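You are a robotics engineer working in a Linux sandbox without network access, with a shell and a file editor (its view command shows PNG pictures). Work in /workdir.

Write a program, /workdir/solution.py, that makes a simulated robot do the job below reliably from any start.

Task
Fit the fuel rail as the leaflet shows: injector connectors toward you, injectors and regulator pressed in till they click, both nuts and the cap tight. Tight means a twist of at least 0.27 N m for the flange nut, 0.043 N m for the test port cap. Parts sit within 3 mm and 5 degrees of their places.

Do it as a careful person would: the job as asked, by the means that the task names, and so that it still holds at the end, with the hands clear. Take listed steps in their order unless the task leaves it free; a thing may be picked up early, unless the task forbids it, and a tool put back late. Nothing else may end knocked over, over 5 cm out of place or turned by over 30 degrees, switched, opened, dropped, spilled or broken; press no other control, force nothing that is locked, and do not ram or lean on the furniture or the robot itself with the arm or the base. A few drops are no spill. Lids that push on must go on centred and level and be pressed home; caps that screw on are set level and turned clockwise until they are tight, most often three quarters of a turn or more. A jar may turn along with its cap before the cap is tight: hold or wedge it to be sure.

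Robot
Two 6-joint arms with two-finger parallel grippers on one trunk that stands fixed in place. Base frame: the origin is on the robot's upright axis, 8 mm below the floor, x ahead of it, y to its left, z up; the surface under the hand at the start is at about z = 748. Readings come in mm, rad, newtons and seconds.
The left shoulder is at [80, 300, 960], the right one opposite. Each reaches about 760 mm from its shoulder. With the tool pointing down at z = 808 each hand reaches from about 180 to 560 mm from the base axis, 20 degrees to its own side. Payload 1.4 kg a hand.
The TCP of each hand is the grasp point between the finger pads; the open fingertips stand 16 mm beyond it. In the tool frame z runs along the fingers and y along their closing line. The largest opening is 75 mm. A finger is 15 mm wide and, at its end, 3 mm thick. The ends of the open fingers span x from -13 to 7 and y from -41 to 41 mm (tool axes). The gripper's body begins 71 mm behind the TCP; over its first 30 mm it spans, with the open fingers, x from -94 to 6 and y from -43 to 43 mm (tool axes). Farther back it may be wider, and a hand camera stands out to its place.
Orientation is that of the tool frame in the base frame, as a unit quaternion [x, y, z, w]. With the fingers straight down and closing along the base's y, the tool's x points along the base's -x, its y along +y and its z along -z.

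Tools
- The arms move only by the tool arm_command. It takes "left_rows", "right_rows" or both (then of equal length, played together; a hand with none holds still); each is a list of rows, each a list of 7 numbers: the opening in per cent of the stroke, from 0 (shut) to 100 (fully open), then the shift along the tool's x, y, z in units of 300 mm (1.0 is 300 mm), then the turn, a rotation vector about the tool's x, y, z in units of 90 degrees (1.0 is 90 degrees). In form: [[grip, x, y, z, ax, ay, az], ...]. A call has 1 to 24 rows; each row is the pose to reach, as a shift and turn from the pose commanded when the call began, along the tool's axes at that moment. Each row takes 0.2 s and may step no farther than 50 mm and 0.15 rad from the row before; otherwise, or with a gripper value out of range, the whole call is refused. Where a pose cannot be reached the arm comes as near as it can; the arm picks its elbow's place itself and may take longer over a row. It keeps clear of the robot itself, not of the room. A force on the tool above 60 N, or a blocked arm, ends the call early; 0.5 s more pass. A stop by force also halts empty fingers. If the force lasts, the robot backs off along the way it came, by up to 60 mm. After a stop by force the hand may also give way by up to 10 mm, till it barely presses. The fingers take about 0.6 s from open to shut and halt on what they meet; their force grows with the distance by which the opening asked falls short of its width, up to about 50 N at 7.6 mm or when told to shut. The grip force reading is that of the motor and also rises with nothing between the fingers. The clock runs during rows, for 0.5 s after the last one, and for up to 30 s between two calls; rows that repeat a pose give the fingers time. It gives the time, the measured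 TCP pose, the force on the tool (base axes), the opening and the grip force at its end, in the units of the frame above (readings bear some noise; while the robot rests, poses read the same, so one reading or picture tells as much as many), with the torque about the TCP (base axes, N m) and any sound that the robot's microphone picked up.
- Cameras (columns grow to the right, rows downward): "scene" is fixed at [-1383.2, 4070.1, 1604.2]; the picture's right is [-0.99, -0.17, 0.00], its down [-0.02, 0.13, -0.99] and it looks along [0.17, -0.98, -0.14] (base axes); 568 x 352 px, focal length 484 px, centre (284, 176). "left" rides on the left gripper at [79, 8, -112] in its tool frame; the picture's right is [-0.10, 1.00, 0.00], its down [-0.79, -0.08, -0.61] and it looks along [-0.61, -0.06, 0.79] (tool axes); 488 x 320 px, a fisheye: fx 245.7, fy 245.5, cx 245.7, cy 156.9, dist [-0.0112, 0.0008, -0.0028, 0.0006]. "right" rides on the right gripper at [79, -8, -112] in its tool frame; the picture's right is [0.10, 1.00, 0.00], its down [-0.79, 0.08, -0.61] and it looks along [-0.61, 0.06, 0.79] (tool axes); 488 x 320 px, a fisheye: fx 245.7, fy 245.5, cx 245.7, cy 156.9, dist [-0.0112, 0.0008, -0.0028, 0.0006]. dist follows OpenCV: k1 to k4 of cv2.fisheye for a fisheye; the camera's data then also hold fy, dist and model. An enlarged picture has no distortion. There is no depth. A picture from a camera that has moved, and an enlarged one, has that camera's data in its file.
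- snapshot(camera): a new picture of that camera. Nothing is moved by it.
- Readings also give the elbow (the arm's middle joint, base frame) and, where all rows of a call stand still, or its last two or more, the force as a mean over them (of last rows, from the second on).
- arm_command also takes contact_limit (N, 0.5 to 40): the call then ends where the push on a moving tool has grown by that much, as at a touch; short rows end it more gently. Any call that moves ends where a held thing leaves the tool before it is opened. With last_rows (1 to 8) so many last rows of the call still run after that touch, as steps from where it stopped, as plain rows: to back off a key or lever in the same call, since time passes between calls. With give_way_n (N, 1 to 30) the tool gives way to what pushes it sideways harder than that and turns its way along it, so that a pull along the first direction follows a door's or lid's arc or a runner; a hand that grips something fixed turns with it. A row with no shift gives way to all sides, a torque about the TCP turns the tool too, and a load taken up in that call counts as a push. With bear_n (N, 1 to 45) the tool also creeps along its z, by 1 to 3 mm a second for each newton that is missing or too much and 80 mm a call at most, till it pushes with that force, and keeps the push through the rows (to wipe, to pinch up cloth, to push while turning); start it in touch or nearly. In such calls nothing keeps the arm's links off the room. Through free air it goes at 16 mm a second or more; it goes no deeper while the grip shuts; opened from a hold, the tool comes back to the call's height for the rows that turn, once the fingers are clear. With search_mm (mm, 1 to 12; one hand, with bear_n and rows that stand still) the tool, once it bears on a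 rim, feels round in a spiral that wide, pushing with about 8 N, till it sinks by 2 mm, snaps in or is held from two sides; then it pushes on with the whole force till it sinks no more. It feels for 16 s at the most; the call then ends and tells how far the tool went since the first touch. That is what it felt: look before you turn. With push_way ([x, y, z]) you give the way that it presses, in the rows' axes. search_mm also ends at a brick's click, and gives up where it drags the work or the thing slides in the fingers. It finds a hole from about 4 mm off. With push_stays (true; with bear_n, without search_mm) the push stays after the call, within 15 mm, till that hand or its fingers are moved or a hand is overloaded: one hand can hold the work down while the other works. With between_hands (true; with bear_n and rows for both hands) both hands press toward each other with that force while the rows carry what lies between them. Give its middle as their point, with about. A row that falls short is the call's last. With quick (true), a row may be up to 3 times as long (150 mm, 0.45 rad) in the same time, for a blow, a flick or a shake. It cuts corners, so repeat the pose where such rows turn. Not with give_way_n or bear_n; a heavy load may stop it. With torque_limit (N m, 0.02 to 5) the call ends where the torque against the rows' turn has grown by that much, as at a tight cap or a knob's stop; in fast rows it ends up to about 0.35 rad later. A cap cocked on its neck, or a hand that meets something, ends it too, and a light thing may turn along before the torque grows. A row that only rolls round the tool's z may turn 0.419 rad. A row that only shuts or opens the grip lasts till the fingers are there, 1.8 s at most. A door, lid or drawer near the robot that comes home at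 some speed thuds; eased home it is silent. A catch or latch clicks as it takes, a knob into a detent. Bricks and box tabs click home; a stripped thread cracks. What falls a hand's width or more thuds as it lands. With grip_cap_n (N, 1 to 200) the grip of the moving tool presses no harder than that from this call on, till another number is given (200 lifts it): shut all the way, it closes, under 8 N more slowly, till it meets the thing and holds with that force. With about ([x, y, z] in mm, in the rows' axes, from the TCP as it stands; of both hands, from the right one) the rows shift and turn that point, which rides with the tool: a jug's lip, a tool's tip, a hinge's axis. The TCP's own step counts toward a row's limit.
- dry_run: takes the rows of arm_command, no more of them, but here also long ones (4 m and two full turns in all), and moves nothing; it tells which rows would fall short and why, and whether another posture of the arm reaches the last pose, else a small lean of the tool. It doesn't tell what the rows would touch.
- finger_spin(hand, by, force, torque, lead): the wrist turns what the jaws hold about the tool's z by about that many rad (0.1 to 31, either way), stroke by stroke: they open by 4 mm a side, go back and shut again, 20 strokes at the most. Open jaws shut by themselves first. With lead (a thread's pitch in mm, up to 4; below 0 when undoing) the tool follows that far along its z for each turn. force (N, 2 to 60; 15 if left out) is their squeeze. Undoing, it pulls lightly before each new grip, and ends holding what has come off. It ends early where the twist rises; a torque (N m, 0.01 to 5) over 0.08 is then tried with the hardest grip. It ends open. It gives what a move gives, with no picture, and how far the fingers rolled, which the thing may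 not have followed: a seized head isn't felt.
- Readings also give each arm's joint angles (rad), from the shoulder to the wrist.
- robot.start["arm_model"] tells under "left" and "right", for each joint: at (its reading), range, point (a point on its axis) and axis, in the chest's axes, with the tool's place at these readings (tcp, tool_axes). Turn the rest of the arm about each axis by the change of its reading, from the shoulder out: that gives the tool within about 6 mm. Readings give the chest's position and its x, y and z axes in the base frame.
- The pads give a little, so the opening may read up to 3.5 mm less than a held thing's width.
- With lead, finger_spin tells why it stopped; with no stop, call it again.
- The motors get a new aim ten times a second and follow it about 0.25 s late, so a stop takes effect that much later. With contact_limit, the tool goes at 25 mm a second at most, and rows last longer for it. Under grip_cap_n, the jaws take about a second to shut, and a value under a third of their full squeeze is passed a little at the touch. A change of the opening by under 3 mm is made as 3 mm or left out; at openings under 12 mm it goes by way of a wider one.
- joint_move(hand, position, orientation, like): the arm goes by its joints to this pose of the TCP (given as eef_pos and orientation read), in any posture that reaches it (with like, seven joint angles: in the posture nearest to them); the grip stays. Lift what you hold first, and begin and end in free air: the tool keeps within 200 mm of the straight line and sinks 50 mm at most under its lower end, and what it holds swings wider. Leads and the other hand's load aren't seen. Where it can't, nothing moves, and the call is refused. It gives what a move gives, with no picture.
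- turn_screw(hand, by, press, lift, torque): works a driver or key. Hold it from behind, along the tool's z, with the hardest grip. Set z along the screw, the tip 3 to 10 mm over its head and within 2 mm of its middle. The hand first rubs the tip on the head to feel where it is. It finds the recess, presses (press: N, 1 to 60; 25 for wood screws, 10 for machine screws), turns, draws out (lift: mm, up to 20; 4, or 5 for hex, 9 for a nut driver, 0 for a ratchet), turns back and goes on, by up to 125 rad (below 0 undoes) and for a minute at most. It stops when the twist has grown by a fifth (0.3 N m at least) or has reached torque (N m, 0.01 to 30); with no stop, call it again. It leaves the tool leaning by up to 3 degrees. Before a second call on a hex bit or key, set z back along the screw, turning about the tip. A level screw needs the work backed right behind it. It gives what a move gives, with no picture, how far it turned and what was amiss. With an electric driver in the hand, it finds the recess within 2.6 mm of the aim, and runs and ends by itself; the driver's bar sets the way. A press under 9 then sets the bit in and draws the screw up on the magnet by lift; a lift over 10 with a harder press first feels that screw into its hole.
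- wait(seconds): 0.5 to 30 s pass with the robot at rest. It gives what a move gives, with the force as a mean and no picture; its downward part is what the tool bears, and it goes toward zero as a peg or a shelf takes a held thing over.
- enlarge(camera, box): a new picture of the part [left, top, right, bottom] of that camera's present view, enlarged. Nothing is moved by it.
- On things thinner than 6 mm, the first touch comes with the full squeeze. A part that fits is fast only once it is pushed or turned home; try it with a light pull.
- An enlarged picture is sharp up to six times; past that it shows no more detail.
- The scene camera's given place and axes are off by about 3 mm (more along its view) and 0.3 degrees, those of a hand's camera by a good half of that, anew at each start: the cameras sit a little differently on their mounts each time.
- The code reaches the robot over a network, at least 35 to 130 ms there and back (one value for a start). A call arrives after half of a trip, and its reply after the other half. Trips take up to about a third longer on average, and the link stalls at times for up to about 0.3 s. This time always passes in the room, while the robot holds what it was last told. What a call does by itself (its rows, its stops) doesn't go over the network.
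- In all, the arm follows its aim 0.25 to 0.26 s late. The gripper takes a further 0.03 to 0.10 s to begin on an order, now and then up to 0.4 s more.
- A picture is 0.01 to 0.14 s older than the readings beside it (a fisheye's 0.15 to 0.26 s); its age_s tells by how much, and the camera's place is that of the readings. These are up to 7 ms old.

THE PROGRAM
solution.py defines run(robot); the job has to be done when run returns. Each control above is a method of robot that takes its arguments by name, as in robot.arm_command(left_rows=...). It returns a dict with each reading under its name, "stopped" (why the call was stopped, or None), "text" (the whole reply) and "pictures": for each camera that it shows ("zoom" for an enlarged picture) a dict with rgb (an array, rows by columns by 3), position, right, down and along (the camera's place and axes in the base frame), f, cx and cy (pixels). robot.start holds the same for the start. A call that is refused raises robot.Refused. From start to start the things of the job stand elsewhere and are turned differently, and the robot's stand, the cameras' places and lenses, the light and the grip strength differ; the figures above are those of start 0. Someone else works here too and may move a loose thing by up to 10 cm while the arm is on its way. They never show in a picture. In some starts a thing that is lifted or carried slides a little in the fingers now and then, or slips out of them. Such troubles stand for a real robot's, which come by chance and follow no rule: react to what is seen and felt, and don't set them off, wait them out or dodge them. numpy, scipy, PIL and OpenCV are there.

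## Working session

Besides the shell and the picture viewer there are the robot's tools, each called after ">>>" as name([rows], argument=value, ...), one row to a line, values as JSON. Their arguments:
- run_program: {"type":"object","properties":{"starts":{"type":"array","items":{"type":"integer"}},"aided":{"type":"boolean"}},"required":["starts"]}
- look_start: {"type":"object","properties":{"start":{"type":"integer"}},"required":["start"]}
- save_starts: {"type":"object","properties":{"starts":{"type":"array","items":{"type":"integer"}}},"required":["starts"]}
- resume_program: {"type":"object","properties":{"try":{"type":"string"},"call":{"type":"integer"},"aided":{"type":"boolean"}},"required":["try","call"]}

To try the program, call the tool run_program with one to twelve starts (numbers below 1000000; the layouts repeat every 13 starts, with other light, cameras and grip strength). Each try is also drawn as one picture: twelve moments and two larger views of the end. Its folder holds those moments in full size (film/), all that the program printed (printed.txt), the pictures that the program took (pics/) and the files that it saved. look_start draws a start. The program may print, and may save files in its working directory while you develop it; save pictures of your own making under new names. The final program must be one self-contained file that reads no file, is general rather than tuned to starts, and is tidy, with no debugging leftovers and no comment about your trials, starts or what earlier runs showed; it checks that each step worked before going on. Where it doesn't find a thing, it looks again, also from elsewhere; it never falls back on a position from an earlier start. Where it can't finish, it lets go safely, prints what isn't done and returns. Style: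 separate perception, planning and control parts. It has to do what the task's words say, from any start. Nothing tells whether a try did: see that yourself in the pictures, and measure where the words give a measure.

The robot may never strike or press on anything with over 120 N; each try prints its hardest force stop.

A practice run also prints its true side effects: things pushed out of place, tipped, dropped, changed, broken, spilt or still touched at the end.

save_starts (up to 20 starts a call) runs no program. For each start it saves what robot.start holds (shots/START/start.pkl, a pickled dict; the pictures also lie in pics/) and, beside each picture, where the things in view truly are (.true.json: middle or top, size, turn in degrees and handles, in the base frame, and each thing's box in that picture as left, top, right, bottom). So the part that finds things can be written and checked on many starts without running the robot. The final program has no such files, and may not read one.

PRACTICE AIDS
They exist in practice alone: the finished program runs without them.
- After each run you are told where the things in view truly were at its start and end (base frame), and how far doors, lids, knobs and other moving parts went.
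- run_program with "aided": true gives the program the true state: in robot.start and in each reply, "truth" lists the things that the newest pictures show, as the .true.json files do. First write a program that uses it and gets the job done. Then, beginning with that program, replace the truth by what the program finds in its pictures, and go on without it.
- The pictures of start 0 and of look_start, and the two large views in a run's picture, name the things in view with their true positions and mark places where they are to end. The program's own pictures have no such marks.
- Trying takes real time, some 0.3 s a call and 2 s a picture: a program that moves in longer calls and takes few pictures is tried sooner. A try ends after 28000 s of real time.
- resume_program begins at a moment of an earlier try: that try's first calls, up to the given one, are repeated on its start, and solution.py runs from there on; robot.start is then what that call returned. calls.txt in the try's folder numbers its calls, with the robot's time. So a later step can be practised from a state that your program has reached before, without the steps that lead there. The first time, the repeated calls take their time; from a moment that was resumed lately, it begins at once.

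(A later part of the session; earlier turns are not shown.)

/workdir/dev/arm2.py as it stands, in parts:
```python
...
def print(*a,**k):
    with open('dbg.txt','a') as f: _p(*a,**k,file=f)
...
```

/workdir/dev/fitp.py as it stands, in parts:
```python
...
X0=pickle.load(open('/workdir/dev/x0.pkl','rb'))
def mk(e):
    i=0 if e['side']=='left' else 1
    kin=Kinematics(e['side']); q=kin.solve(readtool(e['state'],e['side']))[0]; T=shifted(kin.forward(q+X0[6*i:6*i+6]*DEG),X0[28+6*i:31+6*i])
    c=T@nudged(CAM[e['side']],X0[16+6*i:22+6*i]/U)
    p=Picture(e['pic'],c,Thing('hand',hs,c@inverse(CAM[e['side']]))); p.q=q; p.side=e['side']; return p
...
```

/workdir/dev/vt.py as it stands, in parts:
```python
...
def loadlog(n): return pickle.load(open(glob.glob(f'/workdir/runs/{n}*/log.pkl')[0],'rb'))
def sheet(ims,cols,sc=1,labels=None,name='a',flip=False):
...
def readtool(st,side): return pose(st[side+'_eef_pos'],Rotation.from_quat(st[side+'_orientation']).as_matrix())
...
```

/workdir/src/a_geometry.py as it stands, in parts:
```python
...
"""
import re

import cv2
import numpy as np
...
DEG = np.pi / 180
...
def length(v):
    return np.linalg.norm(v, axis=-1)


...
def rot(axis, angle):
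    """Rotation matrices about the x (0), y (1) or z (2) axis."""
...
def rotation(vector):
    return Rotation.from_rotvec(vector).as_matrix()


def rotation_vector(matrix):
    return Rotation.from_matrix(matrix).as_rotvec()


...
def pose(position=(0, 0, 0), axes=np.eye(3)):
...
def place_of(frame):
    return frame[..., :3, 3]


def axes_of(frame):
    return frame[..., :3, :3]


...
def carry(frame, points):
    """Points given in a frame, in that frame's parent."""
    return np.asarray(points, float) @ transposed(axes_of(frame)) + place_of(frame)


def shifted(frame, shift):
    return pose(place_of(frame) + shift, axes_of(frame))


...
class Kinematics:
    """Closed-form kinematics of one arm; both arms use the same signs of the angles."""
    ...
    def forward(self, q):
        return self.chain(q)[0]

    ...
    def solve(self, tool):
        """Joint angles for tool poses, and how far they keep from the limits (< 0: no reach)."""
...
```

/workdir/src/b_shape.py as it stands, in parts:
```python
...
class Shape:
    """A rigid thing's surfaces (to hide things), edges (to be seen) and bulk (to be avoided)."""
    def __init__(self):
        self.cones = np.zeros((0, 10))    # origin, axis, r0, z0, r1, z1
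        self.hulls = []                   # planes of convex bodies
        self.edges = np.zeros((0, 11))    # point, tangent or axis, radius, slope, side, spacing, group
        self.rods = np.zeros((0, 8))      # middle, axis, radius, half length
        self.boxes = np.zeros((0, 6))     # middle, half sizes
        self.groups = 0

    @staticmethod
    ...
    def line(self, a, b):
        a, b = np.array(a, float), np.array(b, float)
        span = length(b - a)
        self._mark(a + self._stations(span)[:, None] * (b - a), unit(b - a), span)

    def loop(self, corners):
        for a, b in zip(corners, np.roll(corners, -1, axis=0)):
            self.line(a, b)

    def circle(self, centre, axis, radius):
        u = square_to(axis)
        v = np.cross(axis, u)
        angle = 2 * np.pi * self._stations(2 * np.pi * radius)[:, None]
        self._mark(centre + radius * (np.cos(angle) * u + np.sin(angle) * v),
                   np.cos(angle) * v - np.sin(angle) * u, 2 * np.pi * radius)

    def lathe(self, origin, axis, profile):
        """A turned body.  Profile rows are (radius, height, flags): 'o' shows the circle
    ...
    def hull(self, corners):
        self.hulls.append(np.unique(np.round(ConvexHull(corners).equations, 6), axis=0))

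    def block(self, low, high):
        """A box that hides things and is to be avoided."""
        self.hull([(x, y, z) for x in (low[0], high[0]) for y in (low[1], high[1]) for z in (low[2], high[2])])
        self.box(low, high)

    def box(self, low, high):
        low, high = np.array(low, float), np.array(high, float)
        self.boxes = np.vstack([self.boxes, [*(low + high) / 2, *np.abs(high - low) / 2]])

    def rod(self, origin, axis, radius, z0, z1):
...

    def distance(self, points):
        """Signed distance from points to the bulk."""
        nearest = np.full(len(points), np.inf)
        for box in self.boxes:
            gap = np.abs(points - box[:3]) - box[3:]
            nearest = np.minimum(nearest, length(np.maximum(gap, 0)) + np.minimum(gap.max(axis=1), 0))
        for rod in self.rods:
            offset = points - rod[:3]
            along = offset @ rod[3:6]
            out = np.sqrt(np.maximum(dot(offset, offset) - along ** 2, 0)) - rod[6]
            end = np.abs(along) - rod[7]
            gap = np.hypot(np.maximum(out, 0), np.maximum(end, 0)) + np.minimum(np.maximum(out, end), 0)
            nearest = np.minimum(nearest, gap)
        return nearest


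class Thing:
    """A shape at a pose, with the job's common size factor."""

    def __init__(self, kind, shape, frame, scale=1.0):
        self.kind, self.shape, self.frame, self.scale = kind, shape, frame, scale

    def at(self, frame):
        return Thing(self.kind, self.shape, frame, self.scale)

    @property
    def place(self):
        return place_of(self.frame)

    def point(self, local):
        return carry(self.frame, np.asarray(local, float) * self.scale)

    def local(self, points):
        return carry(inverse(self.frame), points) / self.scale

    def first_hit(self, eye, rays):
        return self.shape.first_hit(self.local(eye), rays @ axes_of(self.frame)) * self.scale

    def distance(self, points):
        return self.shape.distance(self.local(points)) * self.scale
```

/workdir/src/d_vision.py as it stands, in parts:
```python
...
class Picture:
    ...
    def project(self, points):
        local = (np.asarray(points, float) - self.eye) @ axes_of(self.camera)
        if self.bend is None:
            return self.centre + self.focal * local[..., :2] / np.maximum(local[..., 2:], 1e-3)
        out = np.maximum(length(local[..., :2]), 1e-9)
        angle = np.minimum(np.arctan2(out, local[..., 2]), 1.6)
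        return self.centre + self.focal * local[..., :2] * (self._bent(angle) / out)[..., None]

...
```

View /workdir/pics/a.png

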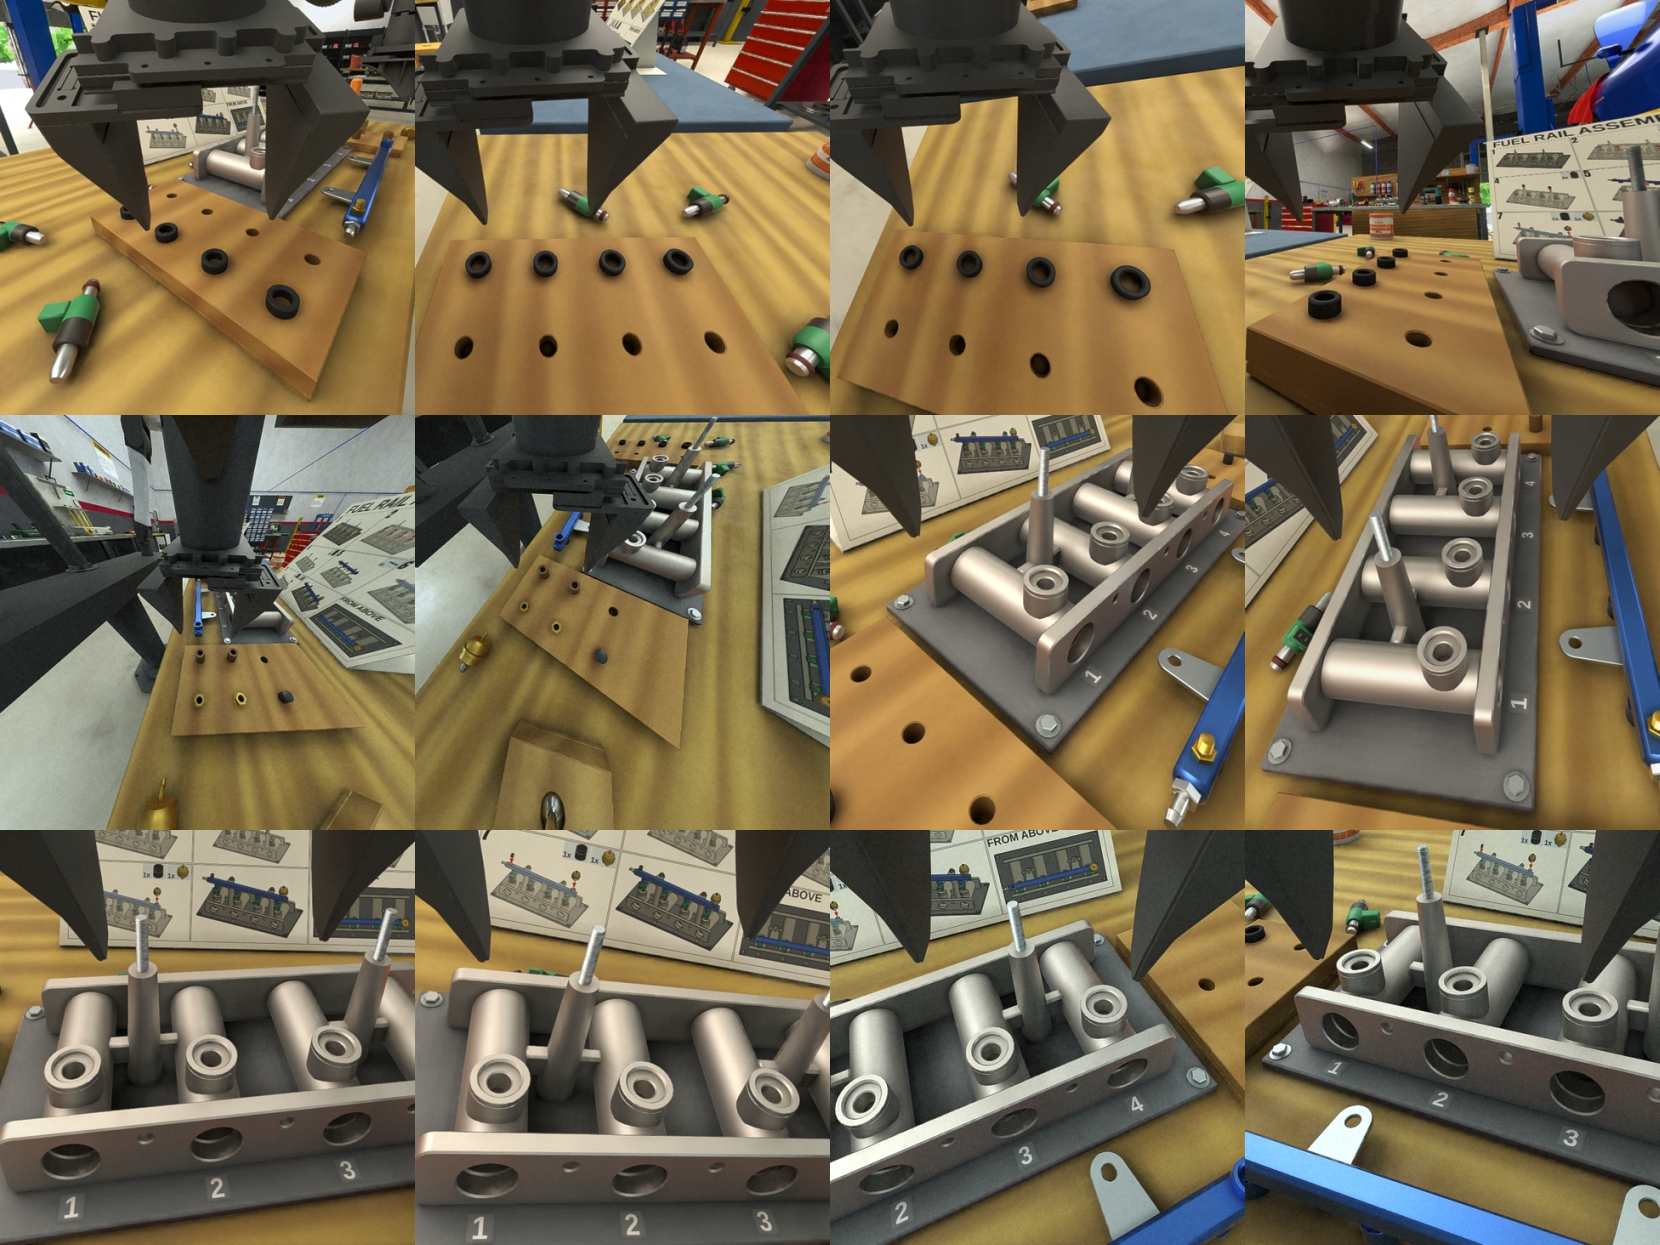

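```bash
cd /workdir && python - <<'EOF'
s=open('src/b_shape.py').read()
s=s.replace('''        self.boxes = np.zeros((0, 6))     # middle, half sizes
        self.groups = 0
''','''        self.boxes = np.zeros((0, 15))    # middle, half sizes, axes
        self.colour, self.tinted = None, np.zeros((0, 3))    # points that show a telling colour
        self.groups = 0
''')
s=s.replace('''    def box(self, low, high):
        low, high = np.array(low, float), np.array(high, float)
        self.boxes = np.vstack([self.boxes, [*(low + high) / 2, *np.abs(high - low) / 2]])
''','''    def box(self, low, high, frame=np.eye(4)):
        low, high = np.array(low, float), np.array(high, float)
        row = [*carry(frame, (low + high) / 2), *np.abs(high - low) / 2, *axes_of(frame).ravel()]
        self.boxes = np.vstack([self.boxes, row])
''')
a=s.index('    def distance(self, points):\n        """Signed'); b=s.index('class Thing')
s=s[:a]+'''    @cached_property
    def bounds(self):
        """Low and high corner of each box and rod of the bulk."""
        extents = [np.abs(box[6:].reshape(3, 3)) @ box[3:6] for box in self.boxes]
        extents += [rod[7] * np.abs(rod[3:6]) + rod[6] * np.sqrt(1 - rod[3:6] ** 2) for rod in self.rods]
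        middles = np.vstack([self.boxes[:, :3], self.rods[:, :3]])
        return middles - extents, middles + extents

    @cached_property
    def middle(self):
        return (self.bounds[0].min(axis=0) + self.bounds[1].max(axis=0)) / 2

    @cached_property
    def size(self):
        return self.bounds[1].max(axis=0) - self.bounds[0].min(axis=0)

    @cached_property
    def balls(self):
        """Rows of centre and radius that stand for the bulk while it is carried."""
        rows = []
        for low, high in zip(*self.bounds):
            radius = max(np.min(high - low) / 2, 3.0)
            steps = [np.linspace(a + radius, b - radius, int(np.ceil((b - a) / (1.6 * radius))))
                     if b - a > 2.4 * radius else [(a + b) / 2] for a, b in zip(low, high)]
            rows += [(x, y, z, 1.1 * radius) for x in steps[0] for y in steps[1] for z in steps[2]]
        return np.array(rows)

    def distance(self, points, horizon):
        """Signed distance from points to the bulk; horizon stands for all that is farther."""
        nearest = np.full(len(points), float(horizon))
        rows = np.flatnonzero((np.abs(points - self.middle) < self.size / 2 + horizon).all(axis=1))
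        if not len(rows):
            return nearest
        points, gaps = points[rows], nearest[rows]
        near = ((self.bounds[0] < points.max(axis=0) + horizon)
                & (self.bounds[1] > points.min(axis=0) - horizon)).all(axis=1)
        for box in self.boxes[near[:len(self.boxes)]]:
            x, y, z = (np.abs((points - box[:3]) @ box[6:].reshape(3, 3)) - box[3:6]).T
            outside = np.sqrt(np.maximum(x, 0) ** 2 + np.maximum(y, 0) ** 2 + np.maximum(z, 0) ** 2)
            gaps = np.minimum(gaps, outside + np.minimum(np.maximum(np.maximum(x, y), z), 0))
        for rod in self.rods[near[len(self.boxes):]]:
            offset = points - rod[:3]
            along = offset @ rod[3:6]
            out = np.sqrt(np.maximum(np.einsum('ij,ij->i', offset, offset) - along ** 2, 0)) - rod[6]
            end = np.abs(along) - rod[7]
            outside = np.sqrt(np.maximum(out, 0) ** 2 + np.maximum(end, 0) ** 2)
            gaps = np.minimum(gaps, outside + np.minimum(np.maximum(out, end), 0))
        nearest[rows] = gaps
        return nearest


'''+s[b:]
s=s.replace('''    def distance(self, points):
        return self.shape.distance(self.local(points)) * self.scale
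''','''    def distance(self, points, horizon=60.0):
        return self.shape.distance(self.local(points), horizon / self.scale) * self.scale
''')
s=s.replace('''    def point(self, local):''','''    @property
    def middle(self):
        return self.point(self.shape.middle)

    @property
    def size(self):
        return self.shape.size * self.scale

    def point(self, local):''')
open('src/b_shape.py','w').write(s)
s=open('src/a_geometry.py').read()
s=s.replace("import re\n","import re\nfrom functools import cached_property, lru_cache\n")
open('src/a_geometry.py','w').write(s)
EOF
cat > src/c_things.py <<'EOF'
# The things at size factor 1.  Each stands on its origin with z up; x points away from the robot
# and y to its left when the thing is fitted.

ORIGIN = np.zeros(3)
PITCH = 91.0
BOSS_Y = PITCH * np.array([1.5, 0.5, -0.5, -1.5])
BOSS_TOP, SEAL_FLOOR = 71.1, 66.1
STUD_X, STUD_Y, POST_TOP, STUD_TOP = 45.2, (PITCH, -PITCH), 110.9, 154.5
PLATE = ((-65.6, -202.2, 0), (130.7, 202.2, 6))
SEAL_HEIGHT, SPACER_HEIGHT, NUT_HEIGHT, CAP_HEIGHT = 10.9, 27.2, 9.0, 17.0
NOZZLE, INJECTOR_HEIGHT, SPIGOT = 19.3, 78.9, 11.9
BAR_SIDE, BAR_LOW, BAR_TOP, TAB_LOW, TAB_TOP = 10.75, 14.9, 34.2, 16.0, 19.2
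PORT_Y, PORT_FOOT, PORT_TOP = 160.6, 39.7, 48.7
SOCKET_Y, SOCKET_TOP = -160.9, 47.0
BLOCK_PITCH, BLOCK_HALF = 64.2, (133.7, 69.5)
SEAL_BLOCK_TOP, PARTS_BLOCK_TOP = 28.6, 21.3
SEAL_SPOTS = [(BLOCK_PITCH * k, 37.3, SEAL_BLOCK_TOP) for k in (-1.5, -0.5, 0.5, 1.5)]
INJECTOR_HOLES = [(BLOCK_PITCH * k, -26.8, SEAL_BLOCK_TOP) for k in (-1.5, -0.5, 0.5, 1.5)]
SPACER_SPOTS = [(BLOCK_PITCH * k, 34.5, PARTS_BLOCK_TOP) for k in (-1.5, -0.5)]
NUT_SPOTS = [(BLOCK_PITCH * k, -34.5, PARTS_BLOCK_TOP) for k in (-1.5, -0.5)]
CAP_SPOT, REGULATOR_HOLE = (37.0, -35.0, PARTS_BLOCK_TOP), (36.1, 30.6, PARTS_BLOCK_TOP)


def rectangle(low, high, z):
    return np.array([(low[0], low[1], z), (high[0], low[1], z), (high[0], high[1], z), (low[0], high[1], z)])


def manifold_shape():
    shape = Shape()
    shape.block(*PLATE)
    for z in (0, 6):
        shape.loop(rectangle(*PLATE, z))
    for near, far in ((-38.7, -25.9), (93.1, 106.2)):
        shape.hull([(x, side * y, z) for x in (near, far) for side in (-1, 1)
                    for y, z in ((175.8, 6), (175.8, 49.7), (171.8, 57.7))])
        shape.box((near, -175.8, 0), (far, 175.8, 57.7))
        for x in (near, far):
            for z in (6, 57.7):
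                shape.line((x, -166, z), (x, 166, z))
            for y in (-175.8, 175.8):
                shape.line((x, y, 16), (x, y, 47.7))
    for y in BOSS_Y:
        shape.lathe((0, y, 0), Z, [(17.5, 30, ''), (17.5, 46, '|'), (17.5, 67.5, 'o|'), (17.5, BOSS_TOP, 'o'),
                                   (13.6, BOSS_TOP, 'o'), (13, 69.1, 'o'), (13, SEAL_FLOOR, 'o'),
                                   (7, SEAL_FLOOR, 'o'), (7, 52, '')])
        shape.lathe((0, y, 30.1), X, [(21.9, -25.9, 'o|'), (21.9, 93.1, 'o')])
        shape.circle(np.array([-38.7, y, 30.1]), X, 18.3)
        shape.rod((0, y, 0), Z, 17.5, 30, BOSS_TOP)
        shape.rod((0, y, 30.1), X, 21.9, -26, 93)
    for y in STUD_Y:
        shape.lathe((STUD_X, y, 0), Z, [(14, 6, ''), (12.3, 53, '|'), (10.2, POST_TOP, 'o'), (4.1, POST_TOP, 'o|'),
                                        (4.1, STUD_TOP - 1, ''), (3.5, STUD_TOP, 'o'), (0, STUD_TOP, '')])
        shape.block((STUD_X - 4, y - 30, 6), (STUD_X + 4, y + 30, 44))
        shape.rod((STUD_X, y, 0), Z, 13, 6, 60)
        shape.rod((STUD_X, y, 0), Z, 11, 60, POST_TOP)
        shape.rod((STUD_X, y, 0), Z, 4.1, POST_TOP, STUD_TOP)
    for y in (-PITCH, 0, PITCH):
        shape.circle(np.array([-38.7, y, 47.6]), X, 4.1)
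    for x in (-52.9, 120.7):
        for y in (-191.6, 191.6):
            shape.lathe((x, y, 0), Z, [(8.5, 6, ''), (8.5, 6.8, 'o'), (5.5, 6.8, ''), (5.5, 11, ''), (0, 11, '')])
            shape.rod((x, y, 0), Z, 6.5, 6, 11)
    return shape


def ring_shape(radius, height, bore, bevel):
    shape = Shape()
    shape.lathe(ORIGIN, Z, [(bore, 1.3, 'o'), (bore + 1.3, 0, 'o'), (radius - bevel, 0, ''), (radius, bevel, 'o|'),
                            (radius, height - bevel, 'o'), (radius - bevel, height, 'o'),
                            (bore + 1.3, height, 'o'), (bore, height - 1.3, 'o'), (bore, 1.3, '')])
    shape.rod(ORIGIN, Z, radius, 0, height)
    return shape


def seal_shape():
    shape = ring_shape(11.9, SEAL_HEIGHT, 7.05, 1.1)
    shape.colour = 'black'
    shape.tinted = np.array([(9.6 * np.cos(k), 9.6 * np.sin(k), 9.5) for k in np.arange(8) * np.pi / 4])
    return shape


def cap_shape():
    shape = Shape()
    shape.lathe(ORIGIN, Z, [(0, 0, ''), (7.2, 0, 'o|'), (7.2, 10.7, 'o|'), (7.2, 15.9, 'o'), (3.5, 16.7, ''),
                            (0, CAP_HEIGHT, '')])
    shape.rod(ORIGIN, Z, 7.2, 0, CAP_HEIGHT)
    shape.colour, shape.tinted = 'black', np.array([(0, 0, z) for z in (1, 4, 7, 10)])
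    return shape


def nut_shape():
    """Its flats face along y and at every 60 degrees from there."""
    shape = Shape()
    shape.lathe(ORIGIN, Z, [(4.6, 0, ''), (9.3, 0, 'o'), (9.3, 1.6, 'o'), (7, 2.5, ''), (4.6, 2.5, '')])
    shape.circle(NUT_HEIGHT * Z, Z, 4.6)
    corners = np.array([(8.1 * np.cos(k), 8.1 * np.sin(k), 0) for k in np.arange(6) * np.pi / 3])
    shape.hull(np.vstack([corners + 1.6 * Z, corners + NUT_HEIGHT * Z]))
    shape.loop(corners + NUT_HEIGHT * Z)
    for corner in corners:
        shape.line(corner + 2.5 * Z, corner + NUT_HEIGHT * Z)
    shape.rod(ORIGIN, Z, 9.3, 0, 1.6)
    shape.rod(ORIGIN, Z, 7, 1.6, NUT_HEIGHT)
    return shape


def regulator_shape():
    shape = Shape()
    shape.lathe(ORIGIN, Z, [(0, 0, ''), (4.5, 0, 'o|'), (6.4, 3.2, '|'), (6.4, SPIGOT, 'o'), (10.6, SPIGOT, '|'),
                            (17.2, 16.2, 'o|'), (17.2, 25.8, 'o'), (19.8, 25.8, 'o|'), (19.8, 29.1, 'o'),
                            (17.1, 29.1, 'o|'), (17.1, 39.8, '|'), (13.9, 44.2, 'o'), (2.3, 44.2, '|'),
                            (2.3, 53.1, ''), (3.1, 53.1, '|'), (2.1, 57.2, 'o'), (0, 57.2, '')])
    for radius, low, high in ((6.4, 0, SPIGOT), (13, SPIGOT, 44.2), (17.2, 16, 40.5), (19.8, 25.8, 29.1),
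                              (3, 44.2, 57.2)):
        shape.rod(ORIGIN, Z, radius, low, high)
    return shape


def injector_shape():
    """Its connector points along -x."""
    shape = Shape()
    shape.lathe(ORIGIN, Z, [(0, 0, ''), (4.2, 0, 'o|'), (6.4, 4.4, '|'), (6.4, NOZZLE, 'o'), (9.5, NOZZLE, 'o'),
                            (11.2, 20.9, 'o|'), (11.2, 36.4, 'o|'), (11.2, 54.8, '|'), (8.5, 58.9, 'o'),
                            (5.9, 58.9, 'o|'), (5.9, 69.5, 'o|'), (7.8, 71.6, '|'), (5.9, 75.4, 'o|'),
                            (4.9, INJECTOR_HEIGHT, 'o'), (0, INJECTOR_HEIGHT, '')])
    shape.block((-28.5, -8.5, 40.9), (-5, 8.5, 54.7))
    end = np.array([(-28.5, y, z) for y, z in ((-8.5, 40.9), (8.5, 40.9), (8.5, 54.7), (-8.5, 54.7))])
    shape.loop(end)
    for corner in end:
        shape.line(corner, corner + 19 * X)
    for radius, low, high in ((6.4, 0, NOZZLE), (11.2, 20, 56), (5.9, 56, INJECTOR_HEIGHT), (7.8, 70.5, 73.5)):
        shape.rod(ORIGIN, Z, radius, low, high)
    shape.colour = 'green'
    shape.tinted = np.array([(x, y, z) for x in (5, -4, -14, -23) for y in (-3, 3) for z in (45, 51)])
    return shape


def rail_shape():
    shape = Shape()

    def section(y, inset=0.0):
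        side, low, top, bevel = BAR_SIDE - inset, BAR_LOW + inset, BAR_TOP - inset, 3.2 - inset
        return np.array([(sign * x, y, z) for sign in (-1, 1) for x, z in
                         ((side - bevel, low), (side, low + bevel), (side, top - bevel), (side - bevel, top))])

    shape.hull(np.vstack([section(-177), section(177), section(-180.3, 3), section(180.3, 3)]))
    shape.box((-BAR_SIDE, -180.3, BAR_LOW), (BAR_SIDE, 180.3, BAR_TOP))
    for a, b in zip(section(-176), section(176)):
        shape.line(a, b)
    for y in (-180.3, 180.3):
        shape.loop(np.array([(-7.6, y, 18), (-7.6, y, 31), (7.6, y, 31), (7.6, y, 18)]))
    for y in BOSS_Y:
        shape.lathe((0, y, 0), Z, [(0, 0, ''), (11.8, 0, 'o|'), (11.8, 15.5, 'o'), (7, 15.5, '')])
        shape.rod((0, y, 0), Z, 11.8, 0, 15.5)
    shape.lathe((0, SOCKET_Y, 0), Z, [(10.5, BAR_TOP, 'o|'), (10.5, SOCKET_TOP, 'o'), (8.3, SOCKET_TOP, 'o'),
                                      (7.3, SOCKET_TOP - 1, 'o'), (7.3, BAR_TOP, '')])
    shape.rod((0, SOCKET_Y, 0), Z, 10.5, BAR_TOP, SOCKET_TOP)
    shape.lathe((0, PORT_Y, 0), Z, [(6.7, BAR_TOP, '|'), (6.7, PORT_FOOT, ''), (4.05, PORT_FOOT, 'o|'),
                                    (4.05, PORT_TOP, 'o'), (0, PORT_TOP + 0.5, '')])
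    shape.rod((0, PORT_Y, 0), Z, 7, BAR_TOP, PORT_FOOT)
    shape.rod((0, PORT_Y, 0), Z, 4.05, PORT_FOOT, PORT_TOP)
    shape.lathe((0, 180.3, 24.5), Y, [(8, 0, ''), (8, 5, ''), (4.3, 5, '|'), (4.3, 17.5, ''), (5.3, 17.5, '|'),
                                      (3.6, 23.5, 'o'), (0, 23.5, '')])
    shape.rod((0, 180.3, 24.5), Y, 6, 0, 23.5)
    for y in STUD_Y:
        tip = [(STUD_X + 12.7 * np.cos(k), y + 12.7 * np.sin(k), TAB_TOP) for k in np.linspace(-80, 80, 9) * DEG]
        outline = np.array([(BAR_SIDE, y - 17.2, TAB_TOP), *tip, (BAR_SIDE, y + 17.2, TAB_TOP)])
        for a, b in zip(outline, outline[1:]):
            shape.line(a, b)
        shape.hull(np.vstack([outline, outline - (TAB_TOP - TAB_LOW) * Z]))
        shape.circle(np.array([STUD_X, y, TAB_TOP]), Z, 5.4)
        shape.box((BAR_SIDE, y - 14.5, TAB_LOW), (STUD_X + 11, y + 14.5, TAB_TOP))
    shape.colour, shape.tinted = 'blue', np.array([(0, y, 28) for y in np.linspace(-140, 140, 15)])
    return shape


def block_shape(half, top, holes, bore=6.7):
    shape = Shape()
    low, high = (-half[0], -half[1], 0), (*half, top)
    shape.block(low, high)
    for z in (0, top):
        shape.loop(rectangle(low, high, z))
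    for corner in rectangle(low, high, 0):
        shape.line(corner, corner + top * Z)
    for hole in holes:
        shape.circle(np.array(hole), Z, bore)
    return shape


def driver_shape():
    """The nut driver in its stand."""
    shape = block_shape((53.5, 34), 36.5, [(0, 0, 36.5)], bore=10)
    shape.lathe(ORIGIN, Z, [(4, 36.5, '|'), (4, 72, ''), (11, 72, '|'), (14.5, 77, '|'), (14.5, 143, '|'),
                            (11, 148, 'o'), (0, 148, '')])
    shape.rod(ORIGIN, Z, 19, 36.5, 152)
    shape.colour, shape.tinted = 'orange', np.array([(0, 0, z) for z in np.linspace(85, 140, 8)])
    return shape


def leaflet_shape():
    """The leaflet on its tent-shaped stand, with the origin in the middle of its front foot."""
    shape = Shape()
    lean, slope, half = 20 * DEG, 305.0, 227.0
    ridge = slope * np.array([np.sin(lean), 0, np.cos(lean)])
    shape.hull([corner + side * half * Y for corner in (ORIGIN, ridge, 2 * ridge[0] * X) for side in (-1, 1)])
    shape.loop(np.array([half * Y, half * Y + ridge, ridge - half * Y, -half * Y]))
    shape.box((0, -half, 0), (90, half, slope), pose(axes=rot(1, lean)))
    return shape


SHAPES = {
    'manifold': manifold_shape(),
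    'seal': seal_shape(),
    'injector': injector_shape(),
    'spacer': ring_shape(9.5, SPACER_HEIGHT, 4.75, 0.5),
    'rail': rail_shape(),
    'nut': nut_shape(),
    'cap': cap_shape(),
    'regulator': regulator_shape(),
    'seal block': block_shape(BLOCK_HALF, SEAL_BLOCK_TOP, INJECTOR_HOLES),
    'parts block': block_shape(BLOCK_HALF, PARTS_BLOCK_TOP, [REGULATOR_HOLE]),
    'driver': driver_shape(),
    'leaflet': leaflet_shape(),
}


def make(kind, frame, scale):
    return Thing(kind, SHAPES[kind], frame, scale)


# The hand, in the tool frame.  Finger rows: z, x of the back edge, thickness.

FINGER = np.array([(16, -4, 2.8), (-11, -32, 7.7), (-36, -62, 18.3), (-46, -92, 22.5), (-51, -92, 24.7),
                   (-64, -92, 24.7)])
FINGER_FRONT, FULL_OPENING = 6.0, 75.0
CAMERA_MOUNTS = {
    'left': pose((79.85, 6.3, -112.6), rotation(rotation_vector(
        [[-0.0962, -0.7878, -0.6083], [0.9954, -0.0759, -0.0591], [0.0004, -0.6112, 0.7915]]))),
    'right': pose((79.25, -6.4, -113.6), rotation(rotation_vector(
        [[0.0982, -0.7868, -0.6094], [0.9952, 0.0779, 0.0597], [0.0005, -0.6123, 0.7906]]))),
}


@lru_cache(maxsize=64)
def hand_shape(opening, swell=1.0):
    """What the hand hides from its own camera, larger by swell, and the finger edges it shows."""
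    shape = Shape()
    for side in (-1, 1):
        for rows in (FINGER[:2], FINGER[1:]):
            shape.hull([(x, side * (opening / 2 + y), z + swell * (z > 0)) for z, back, thickness in rows
                        for x in (back - swell, FINGER_FRONT + swell) for y in (-swell, thickness + swell)])
        for a, b in (((6, 2.77, 16), (5.8, 7.71, -11.05)), ((5.8, 7.71, -11.05), (5.5, 24.68, -51.11)),
                     ((-3.5, -0.49, 16), (-35, 1.32, -14)), ((5, 0.1, 16), (-2.5, 0.1, 16))):
            shape.line(*[(x, side * (opening / 2 + y), z) for x, y, z in (a, b)])
    shape.hull([(x, y, z) for x in (-95, 8) for y in (-66, 66) for z in (-57, -250)])
    return shape


def finger_balls():
    """Rows of centre and radius for the finger on the +y side of a shut hand."""
    rows = []
    for z in (14.5, 11.5, 8, 4, -1, -7, -14, -22, -31, -42, -55):
        back, thickness = (np.interp(-z, -FINGER[:, 0], FINGER[:, k]) for k in (1, 2))
        radius = thickness / 2
        first, last = FINGER_FRONT - radius, back + radius
        for x in np.linspace(first, last, int(np.ceil((first - last) / max(5, 1.7 * radius))) + 1):
            rows.append((x, radius, z, radius * (1 if z > -10 else 1.15)))
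    return np.array(rows)


FINGER_BALLS = finger_balls()
BODY_BALLS = np.array([(x, y, -82, 25) for x in (-74, -44, -14) for y in (-23, 23)]
                      + [(-44, 0, z, 38) for z in (-118, -148, -178)]
                      + [(5, 0, -126, 20), (32, 0, -130, 17), (58, 0, -130, 17), (86, 0, -121, 27)])


def hand_balls(opening):
    """The bulk of the hand for one opening or an array of them."""
    half = np.asarray(opening, float)[..., None, None] / 2 * [0, 1, 0, 0]
    finger = FINGER_BALLS + half
    return np.concatenate([finger, finger * [1, -1, 1, 1], BODY_BALLS + 0 * half], axis=-2)
EOF
cat > dev/t.py <<'EOF'
exec(open('/workdir/dev/vt.py').read())
print(len(hand_balls(30)),{k:(len(s.edges),len(s.balls)) for k,s in SHAPES.items()})
L=[e for e in loadlog('010') if e['kind']=='pic']
print([(e['side'],e.get('tag')) for e in L])
print(L[-1].keys(),L[-1]['state'].keys())
sheet([e['pic']['rgb'] for e in L[-12:]],6,sc=.55,labels=list(range(-12,0)))
EOF
python dev/t.py
```

```text
121 {'manifold': (15660, 4101), 'seal': (606, 9), 'injector': (1074, 30), 'spacer': (516, 2), 'rail': (6143, 202), 'nut': (327, 25), 'cap': (236, 1), 'regulator': (1224, 91), 'seal block': (2720, 84), 'parts block': (2500, 144), 'driver': (1711, 16), 'leaflet': (2166, 12)}
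[('left', 'own'), ('left', 'own'), ('left', 'own'), ('left', 'own'), ('left', 'own'), ('left', 'own'), ('left', 'own'), ('left', 'own'), ('left', 'own'), ('left', 'own'), ('left', 'own'), ('left', 'own'), ('right', 'own'), ('right', 'own'), ('right', 'own'), ('right', 'own'), ('right', 'own'), ('right', 'own'), ('right', 'own'), ('right', 'own'), ('right', 'own'), ('right', 'own'), ('right', 'own'), ('right', 'own'), ('left', 'other'), ('left', 'other'), ('left', 'other'), ('left', 'other'), ('left', 'other'), ('left', 'other'), ('left', 'other'), ('left', 'other'), ('left', 'other'), ('left', 'other'), ('left', 'other'), ('left', 'other'), ('left', 'other'), ('left', 'other'), ('left', 'other'), ('left', 'other'), ('left', 'other'), ('left', 'other'), ('left', 'other'), ('left', 'other'), ('left', 'other'), ('left', 'other'), ('left', 'other'), ('left', 'other'), ('left', 'other'), ('left', 'other'), ('left', 'other'), ('left', 'other'), ('left', 'other'), ('left', 'other'), ('left', 'other'), ('left', 'other')]
dict_keys(['kind', 'side', 'pic', 'truth', 'state', 'tag', 'other']) dict_keys(['stopped', 'text', 't', 'left_eef_pos', 'left_orientation', 'left_force', 'left_mean force', 'left_wrist_torque', 'left_width', 'left_grip_force', 'left_joint angles', 'left_elbow', 'right_eef_pos', 'right_orientation', 'right_force', 'right_mean force', 'right_wrist_torque', 'right_width', 'right_grip_force', 'right_joint angles', 'right_elbow', "left joints allow a turn about the tool's z of", 'chest position', 'chest axes'])
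```

View /workdir/pics/a.png

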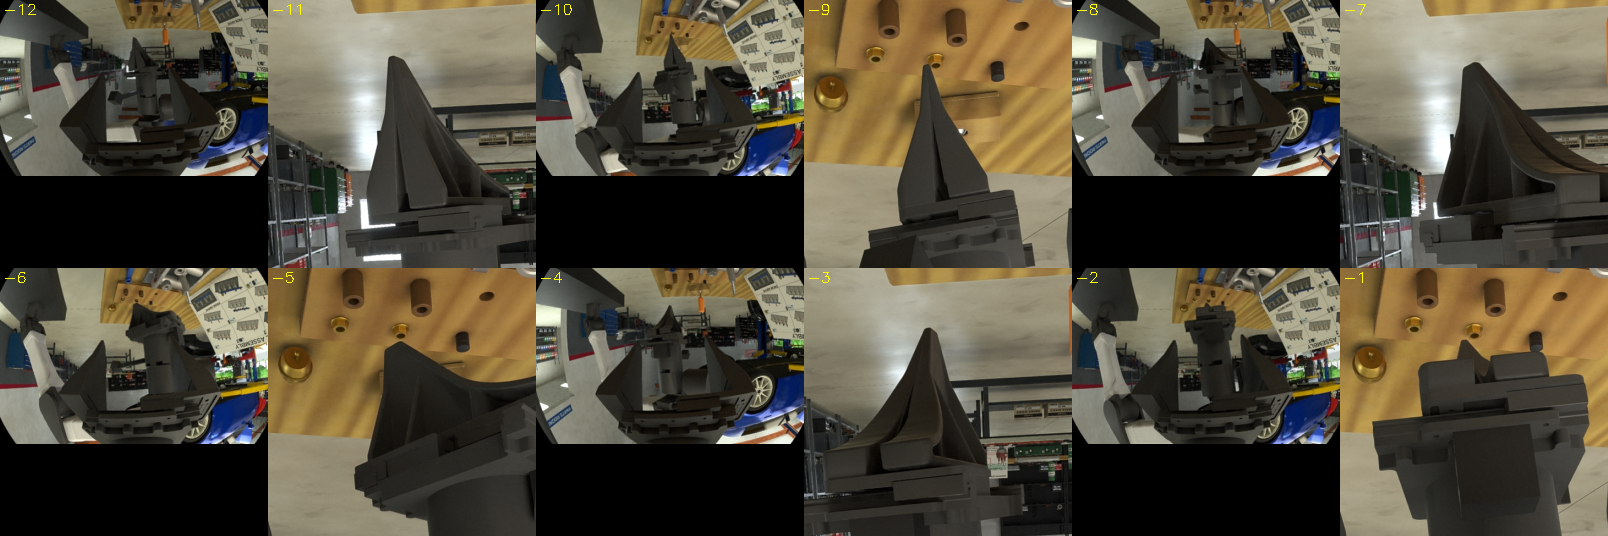

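```bash
cd /workdir && cat > dev/t.py <<'EOF'
exec(open('/workdir/dev/fitp.py').read())
L=[e for e in loadlog('010') if e['kind']=='pic' and e['tag']=='other']
ims=[]
for e in L[0::2][:12]+L[1::2][3:9]:
    p=mk(e); kin=Kinematics('right'); q=kin.solve(readtool(e['state'],'right'))[0]; T=shifted(kin.forward(q+X0[6:12]*DEG),X0[34:37])
    B=hand_balls(e['state']['right_width']); c=carry(T,B[:,:3]); fish=p.bend is not None; sc=2.5 if fish else .6
    im=cv2.resize((255*(p.rgb/255)**.5).astype(np.uint8),None,fx=sc,fy=sc,interpolation=cv2.INTER_CUBIC)
    for cc,r in zip(c,B[:,3]):
        if fish and r<16: continue
        uv=p.project(cc)*sc; cv2.circle(im,(int(uv[0]),int(uv[1])),int(r*p.focal[0]/length(cc-p.eye)*sc),(255,0,0),1)
    if fish:
        u,v=(p.project(carry(T,[0,0,-90]))*sc).astype(int); u=np.clip(u,146,1000); v=np.clip(v,146,600); im=im[v-146:v+146,u-146:u+146]
    ims.append(im)
sheet(ims,6)
EOF
python dev/t.py
```

```text
(no output)
```

View /workdir/pics/a.png

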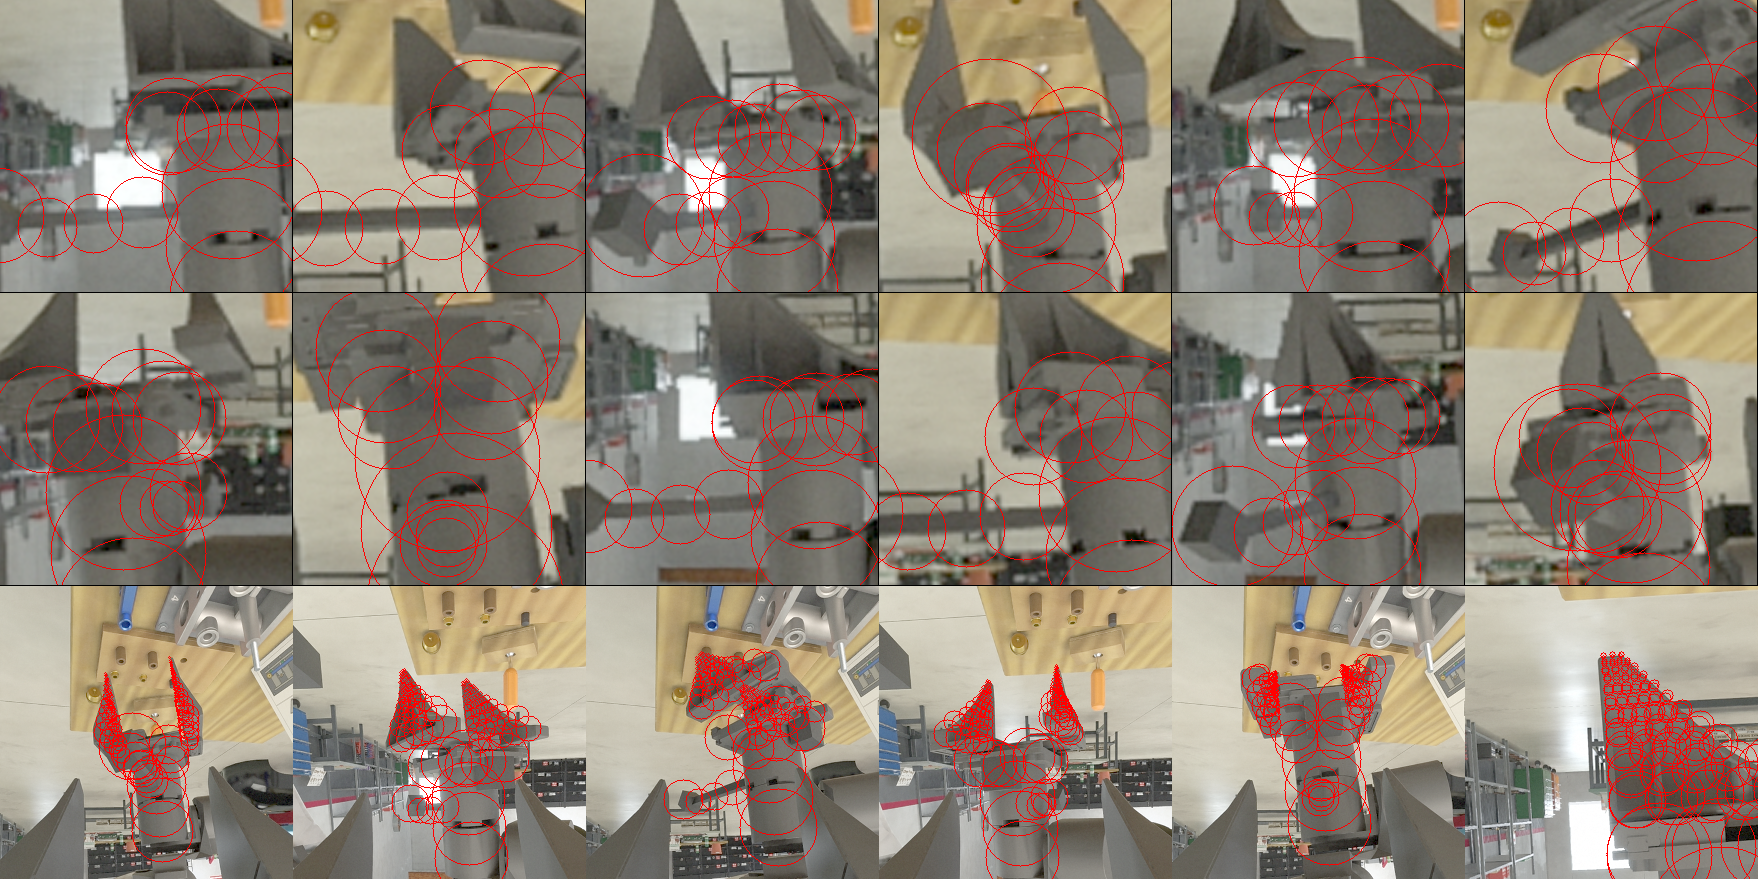

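```bash
cd /workdir && cat > dev/t.py <<'EOF'
exec(open('/workdir/dev/fitp.py').read())
L=[e for e in loadlog('010') if e['kind']=='pic' and e['tag']=='other']
ims=[]
for e in [L[i] for i in(7,9,15,17,23,29)]:
    p=mk(e); kin=Kinematics('right'); q=kin.solve(readtool(e['state'],'right'))[0]; T=shifted(kin.forward(q+X0[6:12]*DEG),X0[34:37])
    B=hand_balls(e['state']['right_width']); c=carry(T,B[:,:3]); sc=1.2; print(e['state']['right_width'],place_of(T)-p.eye)
    im=cv2.resize((255*(p.rgb/255)**.5).astype(np.uint8),None,fx=sc,fy=sc,interpolation=cv2.INTER_CUBIC)
    m=np.zeros(im.shape[:2],np.uint8)
    for cc,r in zip(c,B[:,3]):
        uv=p.project(cc)*sc; cv2.circle(m,(int(uv[0]),int(uv[1])),int(r*p.focal[0]/length(cc-p.eye)*sc+.5),1,-1)
    im[m!=cv2.erode(m,np.ones((2,2)))]=(255,0,0)
    ims.append(im)
sheet(ims,3)
EOF
python dev/t.py
```

```text
74.9 [  89.65 -262.48 -201.72]
74.9 [  -1.01 -341.59  -98.23]
74.9 [  89.   -267.82 -204.14]
0.0 [   0.72 -341.39  -60.  ]
0.0 [  90.25 -263.34 -162.03]
0.0 [  -1.37 -344.83  -64.65]
```

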